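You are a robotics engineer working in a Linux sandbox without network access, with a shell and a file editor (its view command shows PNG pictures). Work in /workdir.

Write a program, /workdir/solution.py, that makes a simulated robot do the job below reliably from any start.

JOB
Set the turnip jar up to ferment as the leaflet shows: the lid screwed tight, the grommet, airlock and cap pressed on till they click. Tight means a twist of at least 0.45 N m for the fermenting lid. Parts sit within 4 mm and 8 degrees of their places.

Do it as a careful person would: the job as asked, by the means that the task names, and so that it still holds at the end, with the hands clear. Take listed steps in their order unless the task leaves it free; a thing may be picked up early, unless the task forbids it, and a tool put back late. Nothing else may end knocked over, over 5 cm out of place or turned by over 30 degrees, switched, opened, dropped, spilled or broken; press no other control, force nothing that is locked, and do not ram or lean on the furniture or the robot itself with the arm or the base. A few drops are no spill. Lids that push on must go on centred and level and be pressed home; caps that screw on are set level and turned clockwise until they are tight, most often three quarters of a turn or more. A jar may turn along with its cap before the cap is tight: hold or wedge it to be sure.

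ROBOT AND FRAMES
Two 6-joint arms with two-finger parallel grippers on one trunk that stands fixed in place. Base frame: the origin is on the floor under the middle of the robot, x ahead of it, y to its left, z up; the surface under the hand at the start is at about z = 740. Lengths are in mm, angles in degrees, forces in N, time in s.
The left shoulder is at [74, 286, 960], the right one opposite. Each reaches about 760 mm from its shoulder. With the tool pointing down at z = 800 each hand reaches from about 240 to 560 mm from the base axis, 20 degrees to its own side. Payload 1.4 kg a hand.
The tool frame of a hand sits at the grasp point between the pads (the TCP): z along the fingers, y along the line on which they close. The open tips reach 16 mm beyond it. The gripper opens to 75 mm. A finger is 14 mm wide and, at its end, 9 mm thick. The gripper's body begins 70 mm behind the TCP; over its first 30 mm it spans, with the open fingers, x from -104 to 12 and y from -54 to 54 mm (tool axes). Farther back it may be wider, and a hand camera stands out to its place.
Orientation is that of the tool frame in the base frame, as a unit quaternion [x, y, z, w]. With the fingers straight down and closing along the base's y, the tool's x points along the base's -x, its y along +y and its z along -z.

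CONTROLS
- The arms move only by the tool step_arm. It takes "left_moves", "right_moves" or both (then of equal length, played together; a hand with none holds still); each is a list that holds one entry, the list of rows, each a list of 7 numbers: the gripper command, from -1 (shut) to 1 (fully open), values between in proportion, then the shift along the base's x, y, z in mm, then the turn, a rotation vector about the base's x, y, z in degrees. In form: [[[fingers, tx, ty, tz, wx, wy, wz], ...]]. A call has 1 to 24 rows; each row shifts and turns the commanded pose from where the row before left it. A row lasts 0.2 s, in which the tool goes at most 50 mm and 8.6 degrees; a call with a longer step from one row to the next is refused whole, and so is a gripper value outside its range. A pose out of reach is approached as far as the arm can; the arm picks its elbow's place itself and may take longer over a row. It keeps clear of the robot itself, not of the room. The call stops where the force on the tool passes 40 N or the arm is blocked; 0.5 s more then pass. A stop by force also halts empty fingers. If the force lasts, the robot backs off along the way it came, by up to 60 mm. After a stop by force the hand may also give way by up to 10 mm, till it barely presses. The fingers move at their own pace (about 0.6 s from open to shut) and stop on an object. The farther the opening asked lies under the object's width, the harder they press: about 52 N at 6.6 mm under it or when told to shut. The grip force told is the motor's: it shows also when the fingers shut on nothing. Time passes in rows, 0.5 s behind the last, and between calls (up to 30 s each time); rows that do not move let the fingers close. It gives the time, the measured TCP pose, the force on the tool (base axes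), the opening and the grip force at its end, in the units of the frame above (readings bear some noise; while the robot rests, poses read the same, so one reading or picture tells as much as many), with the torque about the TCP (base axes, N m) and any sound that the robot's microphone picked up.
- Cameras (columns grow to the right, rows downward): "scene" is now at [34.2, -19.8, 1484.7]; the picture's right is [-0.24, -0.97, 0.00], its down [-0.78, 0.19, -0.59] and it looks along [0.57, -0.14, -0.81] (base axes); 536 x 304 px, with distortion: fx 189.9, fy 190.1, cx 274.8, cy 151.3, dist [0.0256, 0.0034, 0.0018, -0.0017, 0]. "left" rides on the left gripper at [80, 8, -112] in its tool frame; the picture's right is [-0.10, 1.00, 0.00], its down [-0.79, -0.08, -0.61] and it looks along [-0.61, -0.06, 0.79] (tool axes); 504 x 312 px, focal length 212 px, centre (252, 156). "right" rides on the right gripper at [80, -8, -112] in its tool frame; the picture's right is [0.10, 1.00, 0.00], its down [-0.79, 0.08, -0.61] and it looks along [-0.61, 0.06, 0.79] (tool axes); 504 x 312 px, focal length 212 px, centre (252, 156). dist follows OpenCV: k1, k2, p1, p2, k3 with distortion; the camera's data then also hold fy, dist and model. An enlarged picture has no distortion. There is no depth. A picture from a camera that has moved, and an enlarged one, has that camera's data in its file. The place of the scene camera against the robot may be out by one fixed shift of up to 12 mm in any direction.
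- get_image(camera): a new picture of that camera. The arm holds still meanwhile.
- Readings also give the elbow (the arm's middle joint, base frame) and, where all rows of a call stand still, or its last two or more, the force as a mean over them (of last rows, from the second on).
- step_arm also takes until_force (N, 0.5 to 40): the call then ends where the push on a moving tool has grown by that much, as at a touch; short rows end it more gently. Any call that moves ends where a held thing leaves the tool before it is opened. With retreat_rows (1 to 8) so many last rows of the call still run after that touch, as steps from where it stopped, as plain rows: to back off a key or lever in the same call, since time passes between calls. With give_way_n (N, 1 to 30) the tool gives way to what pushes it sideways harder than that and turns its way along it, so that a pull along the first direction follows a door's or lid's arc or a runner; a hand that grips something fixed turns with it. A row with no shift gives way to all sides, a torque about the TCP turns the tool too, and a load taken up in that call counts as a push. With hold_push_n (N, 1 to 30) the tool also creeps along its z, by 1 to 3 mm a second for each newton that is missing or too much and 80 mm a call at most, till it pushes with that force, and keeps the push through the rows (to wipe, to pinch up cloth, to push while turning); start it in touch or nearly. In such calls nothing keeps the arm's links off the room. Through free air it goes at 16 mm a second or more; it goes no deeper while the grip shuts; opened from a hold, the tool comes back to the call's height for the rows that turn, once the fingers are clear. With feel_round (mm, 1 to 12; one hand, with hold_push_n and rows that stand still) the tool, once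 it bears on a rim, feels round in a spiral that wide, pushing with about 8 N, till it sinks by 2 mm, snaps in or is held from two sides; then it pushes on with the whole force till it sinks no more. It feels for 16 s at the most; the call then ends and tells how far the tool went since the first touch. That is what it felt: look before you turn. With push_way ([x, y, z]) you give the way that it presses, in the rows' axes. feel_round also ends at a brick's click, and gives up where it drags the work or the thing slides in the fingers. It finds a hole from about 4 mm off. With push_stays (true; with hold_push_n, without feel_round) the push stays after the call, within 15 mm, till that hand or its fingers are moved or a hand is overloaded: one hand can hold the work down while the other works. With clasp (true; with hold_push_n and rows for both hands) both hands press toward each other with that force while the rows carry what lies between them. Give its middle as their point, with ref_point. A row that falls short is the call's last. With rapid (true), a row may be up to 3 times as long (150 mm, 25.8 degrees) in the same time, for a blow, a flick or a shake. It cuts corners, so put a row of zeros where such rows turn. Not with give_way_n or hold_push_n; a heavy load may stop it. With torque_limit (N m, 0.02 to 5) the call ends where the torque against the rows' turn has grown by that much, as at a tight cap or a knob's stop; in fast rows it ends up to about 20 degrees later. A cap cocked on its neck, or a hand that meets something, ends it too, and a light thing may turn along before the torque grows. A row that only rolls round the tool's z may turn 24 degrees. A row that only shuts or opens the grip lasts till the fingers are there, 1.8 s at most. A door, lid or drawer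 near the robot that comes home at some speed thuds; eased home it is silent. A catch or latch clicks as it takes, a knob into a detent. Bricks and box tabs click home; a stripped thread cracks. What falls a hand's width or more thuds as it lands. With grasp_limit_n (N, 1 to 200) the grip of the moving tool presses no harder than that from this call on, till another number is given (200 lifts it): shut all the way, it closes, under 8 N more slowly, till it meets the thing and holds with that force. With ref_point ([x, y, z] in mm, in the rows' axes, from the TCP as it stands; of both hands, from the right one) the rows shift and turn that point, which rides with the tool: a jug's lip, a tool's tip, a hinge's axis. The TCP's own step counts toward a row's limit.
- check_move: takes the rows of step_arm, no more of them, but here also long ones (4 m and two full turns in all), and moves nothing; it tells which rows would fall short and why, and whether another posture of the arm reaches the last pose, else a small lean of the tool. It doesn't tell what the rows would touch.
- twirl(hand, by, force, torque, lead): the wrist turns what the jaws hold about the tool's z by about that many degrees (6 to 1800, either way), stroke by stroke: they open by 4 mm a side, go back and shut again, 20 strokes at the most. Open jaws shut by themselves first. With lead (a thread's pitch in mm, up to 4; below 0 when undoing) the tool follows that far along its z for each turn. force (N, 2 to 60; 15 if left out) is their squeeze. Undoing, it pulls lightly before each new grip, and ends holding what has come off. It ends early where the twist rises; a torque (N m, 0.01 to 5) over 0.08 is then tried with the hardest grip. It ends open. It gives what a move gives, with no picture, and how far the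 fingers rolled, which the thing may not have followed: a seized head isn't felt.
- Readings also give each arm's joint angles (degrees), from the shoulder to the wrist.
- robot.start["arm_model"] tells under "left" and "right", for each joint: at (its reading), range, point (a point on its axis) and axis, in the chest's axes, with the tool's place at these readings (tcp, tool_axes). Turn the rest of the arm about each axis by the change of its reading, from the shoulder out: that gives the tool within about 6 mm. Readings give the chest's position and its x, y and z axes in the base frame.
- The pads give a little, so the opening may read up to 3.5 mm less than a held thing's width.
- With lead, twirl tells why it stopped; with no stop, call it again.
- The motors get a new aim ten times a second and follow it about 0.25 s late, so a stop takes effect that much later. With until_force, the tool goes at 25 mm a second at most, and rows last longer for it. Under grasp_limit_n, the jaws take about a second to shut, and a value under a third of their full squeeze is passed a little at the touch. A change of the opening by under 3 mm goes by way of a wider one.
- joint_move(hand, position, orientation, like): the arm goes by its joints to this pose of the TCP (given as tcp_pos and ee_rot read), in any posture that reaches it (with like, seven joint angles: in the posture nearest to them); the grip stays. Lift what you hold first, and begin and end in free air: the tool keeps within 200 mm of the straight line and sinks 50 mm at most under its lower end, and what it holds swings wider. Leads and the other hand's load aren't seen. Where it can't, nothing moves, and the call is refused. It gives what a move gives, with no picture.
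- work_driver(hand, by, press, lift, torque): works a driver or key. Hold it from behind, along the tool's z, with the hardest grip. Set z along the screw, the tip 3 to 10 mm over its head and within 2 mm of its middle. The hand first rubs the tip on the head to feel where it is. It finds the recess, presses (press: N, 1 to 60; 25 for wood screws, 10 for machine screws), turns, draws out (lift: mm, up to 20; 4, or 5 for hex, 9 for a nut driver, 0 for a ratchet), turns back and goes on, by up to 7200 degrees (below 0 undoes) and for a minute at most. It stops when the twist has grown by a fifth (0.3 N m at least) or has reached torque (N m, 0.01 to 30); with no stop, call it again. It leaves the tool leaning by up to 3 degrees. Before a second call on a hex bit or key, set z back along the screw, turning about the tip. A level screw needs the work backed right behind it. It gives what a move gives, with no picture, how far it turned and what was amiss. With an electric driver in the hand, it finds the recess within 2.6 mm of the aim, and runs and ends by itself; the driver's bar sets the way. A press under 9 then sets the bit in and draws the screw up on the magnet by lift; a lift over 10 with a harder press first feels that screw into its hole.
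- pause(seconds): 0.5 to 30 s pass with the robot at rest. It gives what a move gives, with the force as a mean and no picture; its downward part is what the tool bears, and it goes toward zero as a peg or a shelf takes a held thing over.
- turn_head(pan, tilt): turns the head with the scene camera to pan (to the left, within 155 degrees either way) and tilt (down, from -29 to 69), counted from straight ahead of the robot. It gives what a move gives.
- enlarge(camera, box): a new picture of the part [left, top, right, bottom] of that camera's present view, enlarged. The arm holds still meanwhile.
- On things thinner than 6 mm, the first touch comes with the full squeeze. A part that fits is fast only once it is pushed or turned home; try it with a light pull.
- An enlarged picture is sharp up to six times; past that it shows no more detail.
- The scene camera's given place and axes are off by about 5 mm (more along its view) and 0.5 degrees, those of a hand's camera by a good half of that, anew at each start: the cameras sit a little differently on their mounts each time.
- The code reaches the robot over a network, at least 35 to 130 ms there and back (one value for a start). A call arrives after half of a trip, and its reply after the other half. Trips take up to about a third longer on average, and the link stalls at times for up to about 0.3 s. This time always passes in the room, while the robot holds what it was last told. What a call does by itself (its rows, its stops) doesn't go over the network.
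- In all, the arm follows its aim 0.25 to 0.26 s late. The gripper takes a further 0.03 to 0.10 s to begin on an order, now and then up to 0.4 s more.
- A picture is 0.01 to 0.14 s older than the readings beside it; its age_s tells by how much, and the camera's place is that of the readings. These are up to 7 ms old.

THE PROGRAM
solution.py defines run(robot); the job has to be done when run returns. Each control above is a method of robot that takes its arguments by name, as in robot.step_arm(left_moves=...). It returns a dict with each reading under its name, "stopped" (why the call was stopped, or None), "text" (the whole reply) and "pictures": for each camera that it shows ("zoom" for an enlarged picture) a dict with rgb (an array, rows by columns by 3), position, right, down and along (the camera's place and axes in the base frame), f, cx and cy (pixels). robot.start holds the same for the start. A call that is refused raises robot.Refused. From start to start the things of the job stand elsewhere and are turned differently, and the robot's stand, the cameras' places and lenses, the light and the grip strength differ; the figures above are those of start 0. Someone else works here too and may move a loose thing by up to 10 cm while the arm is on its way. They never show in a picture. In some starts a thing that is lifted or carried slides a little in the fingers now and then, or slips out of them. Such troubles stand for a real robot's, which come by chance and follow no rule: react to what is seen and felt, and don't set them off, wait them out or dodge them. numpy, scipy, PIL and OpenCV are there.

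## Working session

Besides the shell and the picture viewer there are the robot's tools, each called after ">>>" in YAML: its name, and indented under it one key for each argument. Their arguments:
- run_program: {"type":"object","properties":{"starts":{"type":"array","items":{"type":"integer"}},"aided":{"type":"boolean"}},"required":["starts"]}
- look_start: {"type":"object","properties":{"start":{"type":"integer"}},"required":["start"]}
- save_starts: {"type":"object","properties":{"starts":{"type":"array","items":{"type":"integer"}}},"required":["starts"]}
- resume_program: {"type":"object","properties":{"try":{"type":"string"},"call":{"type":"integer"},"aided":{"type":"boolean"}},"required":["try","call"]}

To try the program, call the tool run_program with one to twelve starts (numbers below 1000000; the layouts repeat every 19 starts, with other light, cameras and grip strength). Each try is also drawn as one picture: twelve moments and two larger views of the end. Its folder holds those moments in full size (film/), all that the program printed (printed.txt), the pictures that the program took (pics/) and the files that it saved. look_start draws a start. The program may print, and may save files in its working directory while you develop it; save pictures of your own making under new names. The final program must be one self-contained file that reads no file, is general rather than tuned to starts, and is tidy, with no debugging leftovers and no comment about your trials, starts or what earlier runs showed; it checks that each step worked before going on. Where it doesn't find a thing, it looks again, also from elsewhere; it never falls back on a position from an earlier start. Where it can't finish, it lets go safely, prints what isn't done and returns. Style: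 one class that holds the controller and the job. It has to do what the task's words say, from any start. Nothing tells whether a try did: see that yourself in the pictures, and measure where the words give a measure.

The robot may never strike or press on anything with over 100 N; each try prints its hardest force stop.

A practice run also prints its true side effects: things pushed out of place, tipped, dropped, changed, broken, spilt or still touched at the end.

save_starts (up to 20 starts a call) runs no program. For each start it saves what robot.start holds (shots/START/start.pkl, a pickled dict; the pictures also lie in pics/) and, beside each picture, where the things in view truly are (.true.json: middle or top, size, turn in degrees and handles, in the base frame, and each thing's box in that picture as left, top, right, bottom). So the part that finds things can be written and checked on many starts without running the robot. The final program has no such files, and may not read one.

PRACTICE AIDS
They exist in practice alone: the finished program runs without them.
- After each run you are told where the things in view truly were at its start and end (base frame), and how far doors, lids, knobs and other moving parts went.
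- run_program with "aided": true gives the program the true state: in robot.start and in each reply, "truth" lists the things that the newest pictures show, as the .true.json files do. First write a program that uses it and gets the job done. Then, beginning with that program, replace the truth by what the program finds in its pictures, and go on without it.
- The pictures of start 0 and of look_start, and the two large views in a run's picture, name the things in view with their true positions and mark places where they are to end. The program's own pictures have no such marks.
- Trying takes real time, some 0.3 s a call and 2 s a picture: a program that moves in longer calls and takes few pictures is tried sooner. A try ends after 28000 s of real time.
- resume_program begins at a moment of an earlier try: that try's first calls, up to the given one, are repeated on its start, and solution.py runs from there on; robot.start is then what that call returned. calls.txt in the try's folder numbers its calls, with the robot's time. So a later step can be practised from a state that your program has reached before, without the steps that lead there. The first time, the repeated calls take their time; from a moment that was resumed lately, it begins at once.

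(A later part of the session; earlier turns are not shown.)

```bash
cd /workdir && wc -l src/*.py && cat src/52_job.py
```

```text
    72 src/10_geom.py
   122 src/20_shapes.py
   282 src/30_vision.py
   227 src/32_survey.py
   264 src/40_arm.py
   719 src/50_job.py
   651 src/52_job.py
   115 src/95_dev.py
    31 src/base_dev.py
    44 src/kin_dev.py
  2527 total
    # ------------------------------------------------------------ fetching a part

    def locate(self, name):
        """The loose part of this kind that is easiest to take."""
        if all(thing.name != name for thing in self.things):
            self.seek([name])
        found = [thing for thing in self.things if thing.name == name]
        if not found:
            raise RuntimeError(f'the {name} is not to be seen')
        if len(found) > 1:
            return min(found, key=lambda thing: self.grips(name, thing, thing).cost.min() - 100 * on_jar(thing))
        return found[0]

    def fetch(self, name):
        """Pick up a part of this kind. Returns the hand that holds it."""
        thing, near = self.locate(name), None
        for looks in range(6):
            if not thing.sure:
                hand = self.vantage(thing.at, lambda sight: 15 * abs(abs(sight @ thing.axis) - 0.8))
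                thing, near = self.inspect(hand, thing), None
                continue
            plan = self.plan(thing, near)
            hand, rise = plan.hand, rise_over(name, thing, plan.hold)
            at = tool_at(thing, plan.hold, plan.axes)
            if hand == near and norm(self.tool(hand).at - at) < rise + 75 + 2 * abs(plan.hold.aside) + 20 * looks:
                self.pick(thing, plan)
                return hand
            self.park(OTHER[hand])
            self.open(hand, 75)
            ways = np.array([(rise + up) * UP - back * plan.axes[:, 2] for back, up in ((45, 5), (25, 20), (0, 8))])
            postures = inverse(hand, at + ways, plan.axes, self.cameras[hand].error)
            postures = postures[np.isfinite(strain(postures))]
            self.travel(hand, postures[np.argmax(np.minimum(self.room(hand, postures), 12))])
            thing, near = self.inspect(hand, thing), hand
        raise RuntimeError(f'no settled view of the {name}')

    def pick(self, thing, plan):
        name, hand, hold, axes = thing.name, plan.hand, plan.hold, plan.axes
        rise, before = rise_over(name, thing, hold), thing.axis
        self.tried.append(Data(hand=hand, at=thing.at, axes=axes))
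        self.open(hand, hold.width + 18)
        self.travel(hand, self.solve(hand, tool_at(thing, hold, axes) + (rise + 6) * UP, axes))
        self.ease(hand, tool_at(thing, hold, axes) + rise * UP, axes, 1.6)
        if self.inspect(hand, thing, anew=False) is not thing:
            raise RuntimeError(f'the {name} has moved')
        axes = turn(swing(before, thing.axis)) @ axes
        self.grasp(hand, thing, hold, axes)
        self.forget(thing)
        self.tried.pop()
        self.shift(hand, (45 + on_jar(thing) * PARTS[name].meet / 2) * UP, 0.4)
        self.check_load(hand)

    def grasp(self, hand, thing, hold, axes, fixed=False):
        """Lower the fingers around a thing and shut them, which centres it. A fixed one is not to be lifted."""
        at = tool_at(thing, hold, axes)
        if not fixed:
            self.ease(hand, at + 5 * UP, axes, within=2.5)
        for _ in range(3):
            self.ease(hand, at, axes, 2.0, free=False)
            if self.height_over(hand, at) < 2.5 or self.now[hand + '_force'][2] > 3:
                break
            self.arms[hand].aim = self.joints(hand)
        if self.height_over(hand, at) > (4 if fixed else 6):
            raise RuntimeError(f'the fingers do not get down to the {thing.name}')
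        here = self.tool(hand)
        self.shut(hand, hold.width)
        x, _, z = (thing.at - here.at) @ here.axes
        self.arms[hand].load = Data(name=thing.name, at=np.array([x, -hold.aside, z]), axis=thing.axis @ here.axes,
                                    hold=hold, fixed=fixed, tries=0)

    def take_hold(self, hand, part, hold, heading, tilt):
        """Grip a part that is in its place on the jar. Returns the tool's axes."""
        at, axes = grip_on(pose(part.at), hold, heading, tilt)
        rise = rise_over(part.name, part, hold) - 4
        self.open(hand, hold.width + 20)
        self.travel(hand, self.solve(hand, at + (rise + 14) * UP, axes))
        self.ease(hand, at + rise * UP, axes, 2.0)
        self.check_seat(hand, part, 3.0)
        self.grasp(hand, Data(name=part.name, at=part.at, axis=UP), hold, axes, fixed=True)
        return axes

    def easiest_grip(self, part):
        """The hand, heading and tilt with which a part in its place is best gripped."""
        grips = self.grips(part.name, pose(part.at), part, fitting=True)
        h, k = np.unravel_index(grips.cost[:, 0].argmin(), grips.cost[:, 0].shape)
        self.park(OTHER[list(SIDES)[h]])
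        return list(SIDES)[h], grips.heading[h, 0, k], TILTS[k]

    def holding(self, hand, goal, axes):
        """Place and axes, near these, of the tool that brings the part in its fingers to a pose."""
        load = self.arms[hand].load
        axes = turn(swing(axes @ load.axis, goal.axis)) @ axes
        return goal.at - axes @ load.at, axes

    def put_down(self, hand, goal, axes):
        load = self.arms[hand].load
        at, axes = self.holding(hand, goal, axes)
        self.travel(hand, self.solve(hand, at + 30 * UP, axes))
        self.check_load(hand)
        at, axes = self.holding(hand, goal, axes)
        self.ease(hand, at + 8 * UP, axes)
        self.ease(hand, at - 1.5 * UP, axes, 2.0, free=False)
        thing = self.new_thing(load.name, self.load_pose(hand))
        thing.sure = True
        self.open(hand, load.hold.width + 16)
        self.things.append(thing)
        self.shift(hand, (rise_over(load.name, thing, load.hold) + 20) * UP, 0.3)

    # ------------------------------------------------------------ fitting a part

    def seat(self, name):
        """The pose that a part has in its place."""
        if name == 'weight':
            follower = self.fitted[0]
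            return pose(follower.at + (14 * len(self.fitted) - 27) * follower.axis, follower.axis)
        under = self.under(name)
        return stacked([under.name, name], under)[1][1]

    def under(self, name):
        """What a part is lined up with."""
        place = {'weight': 0, 'grommet': 4, 'cup': 4, 'bell': 6, 'cap': 6}.get(name)
        return self.jar if place is None else self.fitted[place]

    def mark(self):
        """The plainest thing that is fixed to the jar."""
        return self.fitted[min(len(self.fitted) - 1, 4)] if len(self.fitted) > 3 else self.jar

    def sight_jar(self, hand):
        """Find the jar anew with the camera of a hand."""
        mark = self.mark()
        others = self.others(mark)
        for reach in (25.0, 120.0):
            view = self.look(hand, around(mark.name, mark, reach))
            if mark is self.jar:
                seen = find_jar(view, mark, reach, others=others)
            else:
                seen = fit(mark.name, search(mark.name, mark, view, reach)[0], view, others, 7.0, 2.0, (20, 20, 3))
            if seen.score > 0.58 and seen.seen > 0.25:
                self.move_jar(seen.at - mark.at)
                return
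        raise RuntimeError('the jar is not where it was seen')

    def beside(self, hand, at, axes):
        """A posture near this pose from which the camera sees the top of the jar past the part in the fingers."""
        top = ring_points('gasket', stacked(['jar', 'gasket'], self.jar)[1][1])
        lens, back, options = self.cameras[hand].lens, unit((axes[:, 0] - axes[:, 2]) * [1, 1, 0]), []
        for side, far, pitch in itertools.product((-85, 85, -50, 50), (35, 80, 130), (0, 15, 30, 50)):
            place, tipped = at + far * back + side * axes[:, 1], turn(pitch * np.cross(back, UP)) @ axes
            pixels = project(lens, (top - place) @ tipped)
            unseen = ((pixels < 10) | (pixels > lens.size - 10)).any(1).mean()
            posture = inverse(hand, place, tipped, self.cameras[hand].error)
            options.append((strain(posture) + 3 * (abs(side) < 60) + far / 50 + pitch / 10 + 15 * unseen, posture))
        cost, posture = min(options, key=lambda option: option[0])
        if not np.isfinite(cost):
            raise RuntimeError(f'the {hand} arm does not reach the jar')
        return posture

    def refit(self, view, thing, others=(), height=1.0):
        """Bring the place of the jar, or of a part on it, up to date. Tells whether the picture agrees with it."""
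        lean, first = 2.0 if thing.name in ('follower', 'cup', 'cap') else 0.7, thing.name
        seen, others = thing, [*self.others(thing), *others]
        if thing is self.jar:
            first, height = ['jar', 'turnips'], 2.5
        for names, slack in ((first, 6.0), (thing.name, 2.0)):
            seen = fit(names, seen, view, others, slack, lean, (4.0, 4.0, height))
        if seen.seen < 0.15 or seen.score < 0.45:
            return seen.seen < 0.15
        if lean > 1:
            thing.at, thing.axis = seen.at, seen.axis
        else:
            self.move_jar((seen.at - thing.at) * min(3 * seen.seen, 1))
        return True

    def check_seat(self, hand, under, height=1.0):
        """Look closely at the jar, or at a part on it."""
        if not self.refit(self.look(hand, around(under.name, under, 8.0)), under, height=height):
            raise RuntimeError(f'the {under.name} is not where it was seen')

    def bring_over(self, hand, axes, meet):
        """Hold the part just over its seat, lined up by the camera. Returns the tool's pose with the part home."""
        name = self.arms[hand].load.name
        at, axes = self.holding(hand, self.seat(name), axes)
        self.travel(hand, self.beside(hand, at + (meet + 32) * UP, axes))
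        self.sight_jar(hand)
        at, axes = self.holding(hand, self.seat(name), axes)
        self.travel(hand, self.solve(hand, at + (meet + 20) * UP, axes))
        for _ in range(3):
            self.ease(hand, at + (meet + 11) * UP, axes, 2.0)
            self.check_load(hand)
            self.check_seat(hand, self.under(name))
            at, axes = self.holding(hand, self.seat(name), axes)
            if norm((self.tool(hand).at - at)[:2]) < 4 and self.height_over(hand, at) > meet + 1:
                return at, axes
        raise RuntimeError(f'the {name} does not line up')

    def pushing(self, hand, postures, forces):
        """What to tell the arm to push down with these forces in these postures, as far as it will be told ahead."""
        error, load, path = self.cameras[hand].error, self.arms[hand].load, []
        for posture, force in zip(postures, forces):
            ahead = lean_on(hand, posture, error, load.at if load else PAD, -force * UP)
            places = forward(hand, np.array([posture, posture + ahead]))
            share = max(norm(places.at[1] - places.at[0]) / 100, degrees_apart(*places.axes) / 19, 1)
            path.append(posture + ahead / share)

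    def lean(self, hand, at, axes, before, force, radius=0.0, rows=4):
        """Change the tool's downward push at this pose, and feel round in a spiral."""
        rising = int(abs(force - before) / 3) + 1
        forces = np.append(np.linspace(before, force, rising + 1)[1:], np.full(rows, force))
        shares = np.append(np.zeros(rising), np.arange(1, rows + 1) / rows)
        spiral = [radius * min(2 * share, 1, 8 * (1 - share)) * level(900 * share) for share in shares]
        path = self.pushing(hand, self.solve(hand, at + np.array(spiral), axes), forces)
        self.play(hand, self.tremble(hand, path, 2, 1.1), bearing=True)

    def hook_in(self, hand, at, axes):
        """Dip the far side of the gasket's lip into the neck, push it against the glass, and let the rest down."""
        arm, error = self.arms[hand], self.cameras[hand].error
        far = unit(axes @ arm.load.at * [1, 1, 0])
        lip = at + axes @ arm.load.at + 38 * far - 5 * UP
        dips, outs, ups, pushes, presses = np.array([(1, -6, 10, 0, 0), (1, -6, -1, 0, 1), (1, 1, -1, 1.5, 2),
                                                     (0, 1, 0, 1.5, 2), (0, 0, 0, 0, 1.5)]).T
        for degrees in (12, 9, 6):
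            tipped = np.array([turn(degrees * dip * np.cross(UP, far)) for dip in dips])
            places = lip + tipped @ (at - lip) + np.outer(outs, far) + np.outer(ups, UP)
            if np.isfinite(strain(inverse(hand, places, tipped @ axes, error))).all():
                break
        for posture, push, press in zip(self.solve(hand, places, tipped @ axes), pushes, presses):
            aim = posture + lean_on(hand, posture, error, arm.load.at, push * far - press * UP)
            self.play(hand, self.tremble(hand, np.linspace(arm.aim, aim, 11)[1:], 5, 1.2))

    def enter(self, hand, at, axes, meet):
        """Feel the part into the mouth of its seat. Tells whether it has sunk in."""
        self.ease(hand, at + (meet + 4) * UP, axes, 2.0, within=1.5)
        if self.arms[hand].load.name == 'gasket':
            self.hook_in(hand, at, axes)
            if self.height_over(hand, at) > meet - 4:
                self.hook_in(hand, at, axes)
        else:
            self.play(hand, self.tremble(hand, self.line(hand, at + max(meet - 9, 0) * UP, axes, 1.5), 3))
        for force, radius in ((3.0, 2.5), (4.0, 4.5)):
            height = self.height_over(hand, at)
            if height < meet - 4.5:
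                break
            self.lean(hand, at + (height - 1) * UP, axes, force / 2, force, radius, 18)
        return self.height_over(hand, at) < meet - 4.5

    def press_home(self, hand, name, axes, high):
        """Press on a part, which stands so high over its seat, till it clicks: ever harder, and then with light taps.

        The finger tips do it: were the part held, its click would jerk the joint under it open. The
        shoulder is told ahead by as much as it sticks, so that it alone moves and the push is straight down.
        """
        part, snaps = PARTS[name], self.snaps
        at = self.seat(name).at + (SHAPES[name].height / 2 + TIP) * UP - axes @ PAD
        self.ease(hand, at + (high + 10) * UP, axes, 2.5)
        self.open(hand, part.tips)
        for more in (0, 1, 2, 3):
            self.let_down(hand, at + (high - 1.5) * UP, axes, 12.0)
            posture = self.joints(hand)
            for force in [*np.arange(part.press + more) + 1, 0.5, 0.0, 0.0, -0.5]:
                posture[1] = self.joints(hand)[1]
                path = self.pushing(hand, [posture] * 6, [force] * 6)
                steady = path[:2] + SHOULDER * self.friction(hand, posture)
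                if self.snaps == snaps:
                    self.play(hand, steady if force >= 1 else self.tremble(hand, path, 3, 1.1), bearing=True)
            self.relax(hand)
            if self.snaps > snaps:
                return
            high = np.clip(self.height_over(hand, at), 1.0, high)
< truncated lines 282-382 >
...firm(self, hand):
        """Count the part that was put on as fitted if it has clicked or, if it has no click, is seen in its place."""
        placed, (seen, seat) = self.placed, self.sight_placed(hand)
        name, part, off = placed.name, PARTS[placed.name], seen.at - seat.at
        if not (part.tips and self.snaps > placed.snaps):
            if seen.score < 0.55 or seen.seen < 0.2:
                self.placed = placed if placed.looks < 3 else None
                raise RuntimeError(f'the {name} is not to be seen in its place')
            if part.tips or not -9 < off[2] < part.play[0] or norm(off[:2]) > 14 or angle(seen.axis, UP) > part.play[1]:
                self.placed = None
                self.things.append(self.new_thing(name, seen))
                raise RuntimeError(f'the {name} has not gone home')
        self.fitted.append(Data(name=name, at=seen.at if name == 'follower' else seat.at, axis=UP))
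        self.tried, self.placed = [], None

    def centre_follower(self):
        """The follower slides about in the jar: take it by its stem and bring it to the middle."""
        follower = self.fitted[0]
        for _ in range(3):
            hand = self.vantage(follower.at + 20 * UP, lambda sight: 10 * (1 + sight[:, 2]), (190.0, 230.0))
            self.sight_jar(hand)
            view = self.look(hand, around('follower', follower, 16.0))
            if not (self.refit(view, self.jar) and self.refit(view, follower)):
                raise RuntimeError('the follower is not to be seen in the jar')
            if norm((follower.at - self.jar.at)[:2]) < 2.2:
                break
            hand, heading, tilt = self.easiest_grip(follower)
            axes = self.take_hold(hand, follower, Data(level=21.0, aside=0.0, roll=0.0, width=12.0), heading, tilt)
            follower.at[:2] = self.jar.at[:2]
            self.ease(hand, *self.holding(hand, pose(follower.at), axes), 1.0, within=0.8)
            self.open(hand, 30)
            self.shift(hand, 45 * UP, 0.3)
        self.centred = True

    # ------------------------------------------------------------ screwing the lid on

    def stroke_range(self, hand):
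        """The cost of a hand's turning the lid, its tilt, and the heading from which and how far it can turn it."""
        lid = self.fitted[4]
        costs = self.grips('lid', pose(lid.at), lid, fitting=True).all[list(SIDES).index(hand), 0]
        usable = np.isfinite(costs) & (costs < costs.min() + 1.5) & (TILTS[:, None] > 10)
        k = np.argmax(usable.sum(1) - np.minimum(costs.min(1), 99))
        first = last = costs[k].argmin()
        while usable[k, (first + 1) % len(HEADINGS)] and first - last < 10:
            first += 1
        while usable[k, last - 1] and first - last < 11:
            last -= 1
        return Data(cost=costs[k].min() + 60 / (first - last) if first > last else np.inf, tilt=TILTS[k],
                    first=10.0 * first - 180, span=10.0 * (first - last))

    def short_strokes(self, hand, holder):
        """The cost of turning the lid by 30 degrees, by tilt and first heading, with the other arm in this place."""
        lid, error = self.fitted[4], self.cameras[hand].error
        tilts, headings = np.meshgrid(TILTS, HEADINGS, indexing='ij')
        at, axes = grip_on(pose(lid.at), holds('lid')[0], headings, tilts)
        postures, lifted = (inverse(hand, at + up * UP, axes, error) for up in (0, 32))
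        costs = (strain(postures) + strain(lifted)) / 2 + ((tilts - 30) / 25) ** 2
        costs[abs(tilts - 25) > 30] = np.inf
        reached, around_it = np.isfinite(costs), self.obstacles(hand, lid) + arm_blocks(holder)
        if reached.any():
            room = clearances(forward(hand, postures[reached], error), hand_balls(72)[16:], around_it)
            costs[reached] += lack_of(room.min(1))
        return np.max([np.roll(costs, k, axis=1) for k in range(4)], axis=0)

    def last_stroke(self, hand):
        """The best short stroke that the robot will make while its other hand holds the jar."""
        costs = self.short_strokes(hand, self.tool(OTHER[hand]))
        heights, turned = np.array([32, 20, 10] + [0] * 7), np.array([0] * 7 + [10, 20, 30])
        while costs.min() < 8:
            k, j = np.unravel_index(costs.argmin(), costs.shape)
            at, axes = grip_on(pose(self.fitted[4].at), holds('lid')[0], HEADINGS[j] - turned, TILTS[k])
            postures = self.solve(hand, at + np.outer(heights, UP), axes)
            if not self.barred(hand, self.pushing(hand, postures, [0] * 4 + [4, 8] + [12] * 4)):
                return Data(cost=costs[k, j], tilt=TILTS[k], first=HEADINGS[j], span=30.0)
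            costs[k - 1:k + 2, np.arange(j - 1, j + 2) % len(HEADINGS)] = np.inf
        raise RuntimeError('one hand is in the way of the other')

    def stroke(self, hand, way, degrees, force, step, enough):
        """Grip the lid's knob and turn it clockwise, pushing down, till the twist is enough.

        Returns how far it has turned, and the twist after each step.
        """
        if not np.isfinite(way.cost):
            raise RuntimeError(f'the {hand} hand cannot turn the lid')
        lid = self.fitted[4]
        self.take_hold(hand, lid, holds('lid')[0], way.first, way.tilt)
        here = self.tool(hand)
        swung = lambda by: (lid.at + about(2, -by) @ (here.at - lid.at), about(2, -by) @ here.axes)
        self.lean(hand, *swung(0), 0.0, force, rows=1)
        turned, twists = 0.0, [0.0]
        while turned < degrees and twists[-1] < enough(twists):
            angles = np.linspace(turned, min(turned + step(twists[-1]), degrees), int(step(twists[-1]) / 5) + 2)[1:]
            postures = [self.solve(hand, *swung(by)) for by in angles]
            self.play(hand, self.pushing(hand, postures, [force] * len(angles)), bearing=True)
            turned = angles[-1]
            twists.append(self.now[hand + '_moment'][2])
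        turned = -turn_of(self.tool(hand).axes @ here.axes.T)[2]
        lid.at[2] = max(lid.at[2] - PITCH * turned / 360, self.seat('lid').at[2])
        self.lean(hand, *swung(turned), force, 0.0, rows=1)
        self.open(hand, 72)
        self.shift(hand, 35 * UP, 0.5)
        return turned, twists[1:]

    def run_down(self):
        """Turn the lid down its thread till it is snug. The push on the lid keeps the jar from turning so far."""
        ways = {hand: self.stroke_range(hand) for hand in SIDES}
        hand = min(SIDES, key=lambda hand: ways[hand].cost + self.arms[hand].parked)
        self.park(OTHER[hand])
        running = []
        snug = lambda twists: SNUG + (max(np.median(running + twists[1:-1]), 0.1) if len(running + twists) > 2 else SNUG)
        while self.to_run_down > 0:
            degrees = min(ways[hand].span, self.to_run_down + 10)
            turned, twists = self.stroke(hand, ways[hand], degrees, 20.0, lambda twist: 25.0, snug)
            self.to_run_down = 0 if twists[-1] >= snug([0.0] + twists) else self.to_run_down - max(turned, 10)
            running += twists
        self.sight_jar(hand)

    def handle_grip(self, heading, aslant, tilt):
        axes = tool(heading + 180 + aslant, tilt)
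        return self.jar.at + 86 * level(heading) - axes @ (PAD - [0, 0, 6]), axes

    def handle_grips(self, hand, by):
        """The ways for a hand to hold the jar's handle, once that has been turned clockwise by so much."""
        slants, tilts = (each.ravel() for each in np.meshgrid(np.arange(-40, 41, 10.0), np.arange(40, 71, 10.0)))
        error, (at, axes) = self.cameras[hand].error, self.handle_grip(self.handle - by, slants, tilts)
        postures, backed = (inverse(hand, at - back * axes[..., 2], axes, error) for back in (0, 45))
        inward = wrap(SIDES[hand] * (self.handle - by + slants) - 90)
        costs = (strain(postures) + strain(backed)) / 2 + (slants / 30) ** 2 + (by > 0) * (2 + by / 60)
        costs += 8 * (by < 60 and not self.handle_seen)
        costs += np.maximum(60 - tilts, 0) * (0.04 + np.maximum(inward - 15, 0) / 150)
        for tried in self.tried:
            costs += 3 * ramp(degrees_apart(axes, tried.axes), 25, 5) * (tried.hand == hand)
        for k in np.flatnonzero(np.isfinite(costs) & (abs(inward - 20) <= 50)):
            room = clearances(forward(hand, np.array([postures[k], backed[k]]), error), hand_balls(44),
                              self.obstacles(hand, 'handle')).min()
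            if room > 6:
                yield Data(cost=costs[k] + 3 * ramp(room, 18, 4) ** 2, hand=hand, by=by, aslant=slants[k],
                           tilt=tilts[k], place=forward(hand, postures[k], error))

    def plan_hold(self):
        """Which hand is to hold the jar's handle, how, and how far the jar must be turned for it first."""
        options, best = [], Data(cost=np.inf)
        loose = np.vstack([[0, 0, 0], *(ring_points(thing.name, thing) for thing in self.things)])
        for by in range(0, 360, 10):
            if by and distance_to([handle_block(self.jar, self.handle - by - 15)], loose).min() < 5:
                break
            options += [option for hand in SIDES for option in self.handle_grips(hand, by)]
        for option in sorted(options, key=lambda option: option.cost):
            if option.cost < best.cost:
                option.cost += self.short_strokes(OTHER[option.hand], option.place).min()
                best = min(best, option, key=lambda option: option.cost)
        if not np.isfinite(best.cost):
            raise RuntimeError('no hand can hold the jar')
        return best

    def hold_handle(self, hold):
        hand = hold.hand
        self.open(hand, 44)
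        at, axes = self.handle_grip(self.handle, hold.aslant, hold.tilt)
        self.tried.append(Data(hand=hand, at=at, axes=axes))
        self.travel(hand, self.solve(hand, at - 45 * axes[:, 2], axes))
        self.arms[hand].way_out = -axes[:, 2]
        self.ease(hand, at, axes, free=False)
        self.shut(hand, 12.0)

    def tighten(self):
        """Twist the lid tight while the other hand holds the jar by its handle."""
        hold = self.plan_hold()
        hand = OTHER[hold.hand]
        if hold.by:
            way = self.stroke_range(hand)
            self.handle -= self.stroke(hand, way, min(hold.by + 5, way.span), 3.0, lambda twist: 50.0,
                                       lambda twists: TIGHT)[0]
            return self.sight_jar(hand)
        self.hold_handle(hold)
        way = self.last_stroke(hand)
        for _ in range(10):
            twists = self.stroke(hand, way, way.span, 10.0, lambda twist: 5.0 if twist < 0.5 else 3.5,
                                 lambda twists: TIGHT)[1]
            self.tight = twists[-1] >= TIGHT
            if self.tight:
                break
        self.open(hold.hand, 44)
        self.withdraw(hold.hand)

    # ------------------------------------------------------------ the job

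    def prepare(self):
        """Map the table and get to know both arms."""
        self.call('turn_head', pan=0, tilt=60)
        for hand in SIDES:
            self.park(hand)
        self.snap('scene')
        self.survey()
        for hand in SIDES:
            if hand not in self.calibrated:
                self.calibrate(hand)
                self.park(hand)
        self.survey()
        self.seek(PARTS)

    def step(self, after_trouble):
        """Do the next thing that is to be done."""
        done = len(self.fitted)
        if len(self.calibrated) < 2:
            return self.prepare()
        if after_trouble or (done == 5 and self.to_run_down <= 0 and not self.tight):
            self.survey()
        if done == 3 and not self.centred:
            return self.centre_follower()
        if done == 5 and not self.tight:
            return self.run_down() if self.to_run_down > 0 else self.tighten()
        holder = next((hand for hand in SIDES if self.arms[hand].load), None)
        if self.placed and not holder and ORDER[done] in self.missing():
            steep = 0.85 - 0.15 * self.placed.looks
            hand = self.vantage(self.seat(ORDER[done]).at, lambda sight: 10 * abs(sight[:, 2] + steep), (200.0, 250.0))
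            self.sight_jar(hand)
            return self.confirm(hand)
        self.placed = None
        if not after_trouble:
            self.glance()
        hand = holder or self.fetch(ORDER[done])
        plan = self.plan_onward(hand)
        if plan.stopover:
            return self.put_down(hand, plan.stopover, plan.axes_there)
        return self.insert(hand, plan.axes_there)

    def draw_back(self):
        """After a trouble: stop pushing, let go of all but a part that is being carried, and lift the hands."""
        for hand, arm in self.arms.items():
            if not arm.parked:
                self.relax(hand)
                if not arm.load or arm.load.fixed or self.gap(hand) < arm.load.hold.width - 6:
                    wider = 30 if arm.way_out[2] < 1 else 3.5 if 52 < self.gap(hand) < 56 else 14
                    self.open(hand, max(arm.gap, self.gap(hand) + wider))
        for hand, arm in self.arms.items():
            if not arm.parked:
                self.withdraw(hand)

    def give_up(self):
        """Put down what is held, and take the hands away."""
        self.draw_back()
        for hand, arm in self.arms.items():
            if arm.load:
                name, axes = arm.load.name, self.tool(hand).axes
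                spot = min(self.free_spots(name, None), key=lambda spot: norm(spot - self.tool(hand).at))
                axes = tool(heading_of(spot - [60, 300 * SIDES[hand], 0]), 20)
                goal = pose(spot, axes @ arm.load.axis)
                goal.at[2] += spot[2] - ring_points(name, goal)[:, 2].min()
                self.put_down(hand, goal, axes)
            self.park(hand)

    def attempt(self, action, *arguments):
        """Tells whether an action went through."""
        try:
            action(*arguments)
        except (RuntimeError, ValueError, IndexError, cv2.error, self.robot.Refused) as trouble:
            print('Trouble:', trouble)
            return False
        return True

    def undone(self):
        sprung = self.clicks < sum(PARTS[part.name].tips > 0 for part in self.fitted)
        return (ORDER[len(self.fitted):] + ['tightening the lid'] * (not self.tight)
                + ['a joint of the airlock, which has sprung open'] * sprung)

    def work(self):
        troubles, went_well = 0, True
        for _ in range(80):
            done = len(self.fitted)
            if done == len(ORDER) or troubles == 8:
                break
            went_well = self.attempt(self.step, not went_well)
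            troubles = 0 if len(self.fitted) > done else troubles + (not went_well)
            if not went_well:
                self.attempt(self.draw_back)
        self.attempt(self.give_up)
        print('Not done: ' + ', '.join(self.undone()) if self.undone() else 'The jar is set up.')


def run(robot):
    Fermenter(robot).work()
```

```bash
cd /workdir && sed -n 278,386p src/52_job.py
```

```text
        cap = best_fit('cap', [start, *starts], view, self.others(), 5.0, 4.0, enough=0.9)
        if cap.score < 0.55 or cap.seen < 0.3:
            raise RuntimeError('the cap is not to be seen on the cup')
        self.move_jar((cap.at - 8 * cap.axis - seat.at) * [1, 1, 0])
        return cap

    def nudge(self, cap):
        """Push a cap that hangs askew toward its high side with one finger. Returns the hand and its axes."""
        hold, low = holds('cap')[0], unit(cap.axis * [1, 1, 0])
        costs = self.grips('cap', self.seat('cap'), fitting=True).all[:, 0]
        costs += 15 * np.cos(np.radians(HEADINGS - heading_of(low))) ** 2
        h, k, j = np.unravel_index(costs.argmin(), costs.shape)
        hand, (at, axes) = list(SIDES)[h], grip_on(self.seat('cap'), hold, HEADINGS[j], TILTS[k])
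        self.park(OTHER[hand])
        self.open(hand, 72)
        self.travel(hand, self.solve(hand, at + 45 * UP, axes))
        self.ease(hand, at + 30 * UP, axes, 2.0)
        cap, out = self.sight_cap(hand), axes[:, 1] * np.sign(axes[:, 1] @ low)
        at, axes = grip_on(pose(cap.at - 3 * UP - 6 * out), hold, HEADINGS[j], TILTS[k])
        self.ease(hand, at, axes, 2.0)
        here = self.tool(hand)
        edge = (ring_points('cap', cap) - here.at - here.axes @ PAD) @ out
        gap = 2 * max(edge.max() - NUDGE, NUDGE + 1 - edge.min())
        self.play(hand, [self.arms[hand].aim] * 6, np.minimum(gap + np.array([10, 6.6, 3.3, 0, 0, 0]), 72))
        self.open(hand, 72)
        self.shift(hand, 32 * UP, 0.3)
        return hand, axes

    def right_cap(self, hand, axes):
        """See to it that the cap, let go over the cup, has dropped on. Returns the hand over it and its axes."""
        self.shift(hand, 22 * UP, 0.3)
        for _ in range(6):
            cap = self.sight_cap(hand)
            if angle(cap.axis, UP) < 6:
                return hand, axes
            hand, axes = self.nudge(cap)
        raise RuntimeError('the cap hangs askew')

    def insert(self, hand, axes):
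        """Put the part that a hand holds in its place, let go of it, and see that it sits there."""
        load = self.arms[hand].load
        name, part = load.name, PARTS[load.name]
        lower = 14 * (len(self.fitted) - 1) if name == 'weight' else 0
        meet, stop = part.meet - lower, part.stop - lower
        load.tries += 1
        self.tried.append(Data(hand=hand, at=self.seat(name).at + part.stop * UP, axes=axes))
        self.placed = Data(name=name, meet=meet, snaps=self.snaps, looks=0)
        at, axes = self.bring_over(hand, axes, meet)
        if name == 'bell':
            stop = max(stop, self.fitted[6].at[2] + SHAPES['cup'].height / 2 + TIP + 7 - (at + axes @ PAD)[2])
            self.let_down(hand, at + stop * UP, axes, meet + 6 - stop)
        elif name == 'cap':
            self.let_down(hand, at + stop * UP, axes, 11.0, within=0.7)
        elif not self.enter(hand, at, axes, meet) and name != 'gasket':
            raise RuntimeError(f'the {name} does not go in')
        load.fixed = True
        if name == 'weight':
            self.ease(hand, at + (self.jar.at - self.seat(name).at) * [1, 1, 0] + stop * UP, axes, 2.5, within=1.2)
        elif part.press and not part.tips:
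            self.play(hand, self.tremble(hand, self.line(hand, at + stop * UP, axes, 2.5), 5))
            self.lean(hand, at + stop * UP, axes, 0.0, part.press)
        high = self.height_over(hand, at)
        self.relax(hand)
        self.open(hand, load.hold.width + (3.5 if name == 'weight' else 14))
        if name == 'weight':
            self.open(hand, load.hold.width - 18)
        if name == 'cap':
            (hand, axes), high = self.right_cap(hand, axes), 1.0
        if part.tips and self.snaps == self.placed.snaps:
            self.press_home(hand, name, axes, max(high, 1.0))
        self.shift(hand, (meet - (high if part.tips else stop) + 35) * UP, 0.3)
        self.confirm(hand)

    def sight_placed(self, hand):
        """See where the part that was let go over the jar has come to lie."""
        name, meet, seat = self.placed.name, self.placed.meet, self.seat(self.placed.name)
        margin = 45.0 if self.placed.looks else 12.0
        view = self.look(hand, np.vstack([around(name, seat, margin), around(name, pose(seat.at + meet * UP), 4.0)]))
        self.refit(view, self.under(name), [(name, seat)])
        seat, others = self.seat(name), self.others()
        seat.at = seat.at + (name == 'lid') * PARTS[name].stop * UP
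        seen, high = (fit(name, pose(seat.at + up * UP), view, others, 7.0, 6.0, (5.0, 5.0, 8.0))
                      for up in (0, 0.75 * meet))
        seen = high if high.score > max(seen.score + 0.1, 0.65) else seen
        if seen.score < 0.6:
            start, leans = search(name, seat, view, margin)[0], (15, 90) if SHAPES[name].radius < 20 else (15,)
            starts = [pose(start.at, turn(lean * level(way)) @ UP) for lean in leans for way in range(0, 360, 60)]
            other = best_fit(name, [start, *starts], view, others, 7.0, 8.0, enough=0.85)
            seen = other if other.score > 0.68 else seen
        self.placed.looks += 1
        return seen, seat

    def confirm(self, hand):
        """Count the part that was put on as fitted if it has clicked or, if it has no click, is seen in its place."""
        placed, (seen, seat) = self.placed, self.sight_placed(hand)
        name, part, off = placed.name, PARTS[placed.name], seen.at - seat.at
        if not (part.tips and self.snaps > placed.snaps):
            if seen.score < 0.55 or seen.seen < 0.2:
                self.placed = placed if placed.looks < 3 else None
                raise RuntimeError(f'the {name} is not to be seen in its place')
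            if part.tips or not -9 < off[2] < part.play[0] or norm(off[:2]) > 14 or angle(seen.axis, UP) > part.play[1]:
                self.placed = None
                self.things.append(self.new_thing(name, seen))
                raise RuntimeError(f'the {name} has not gone home')
        self.fitted.append(Data(name=name, at=seen.at if name == 'follower' else seat.at, axis=UP))
        self.tried, self.placed = [], None

    def centre_follower(self):
        """The follower slides about in the jar: take it by its stem and bring it to the middle."""
```

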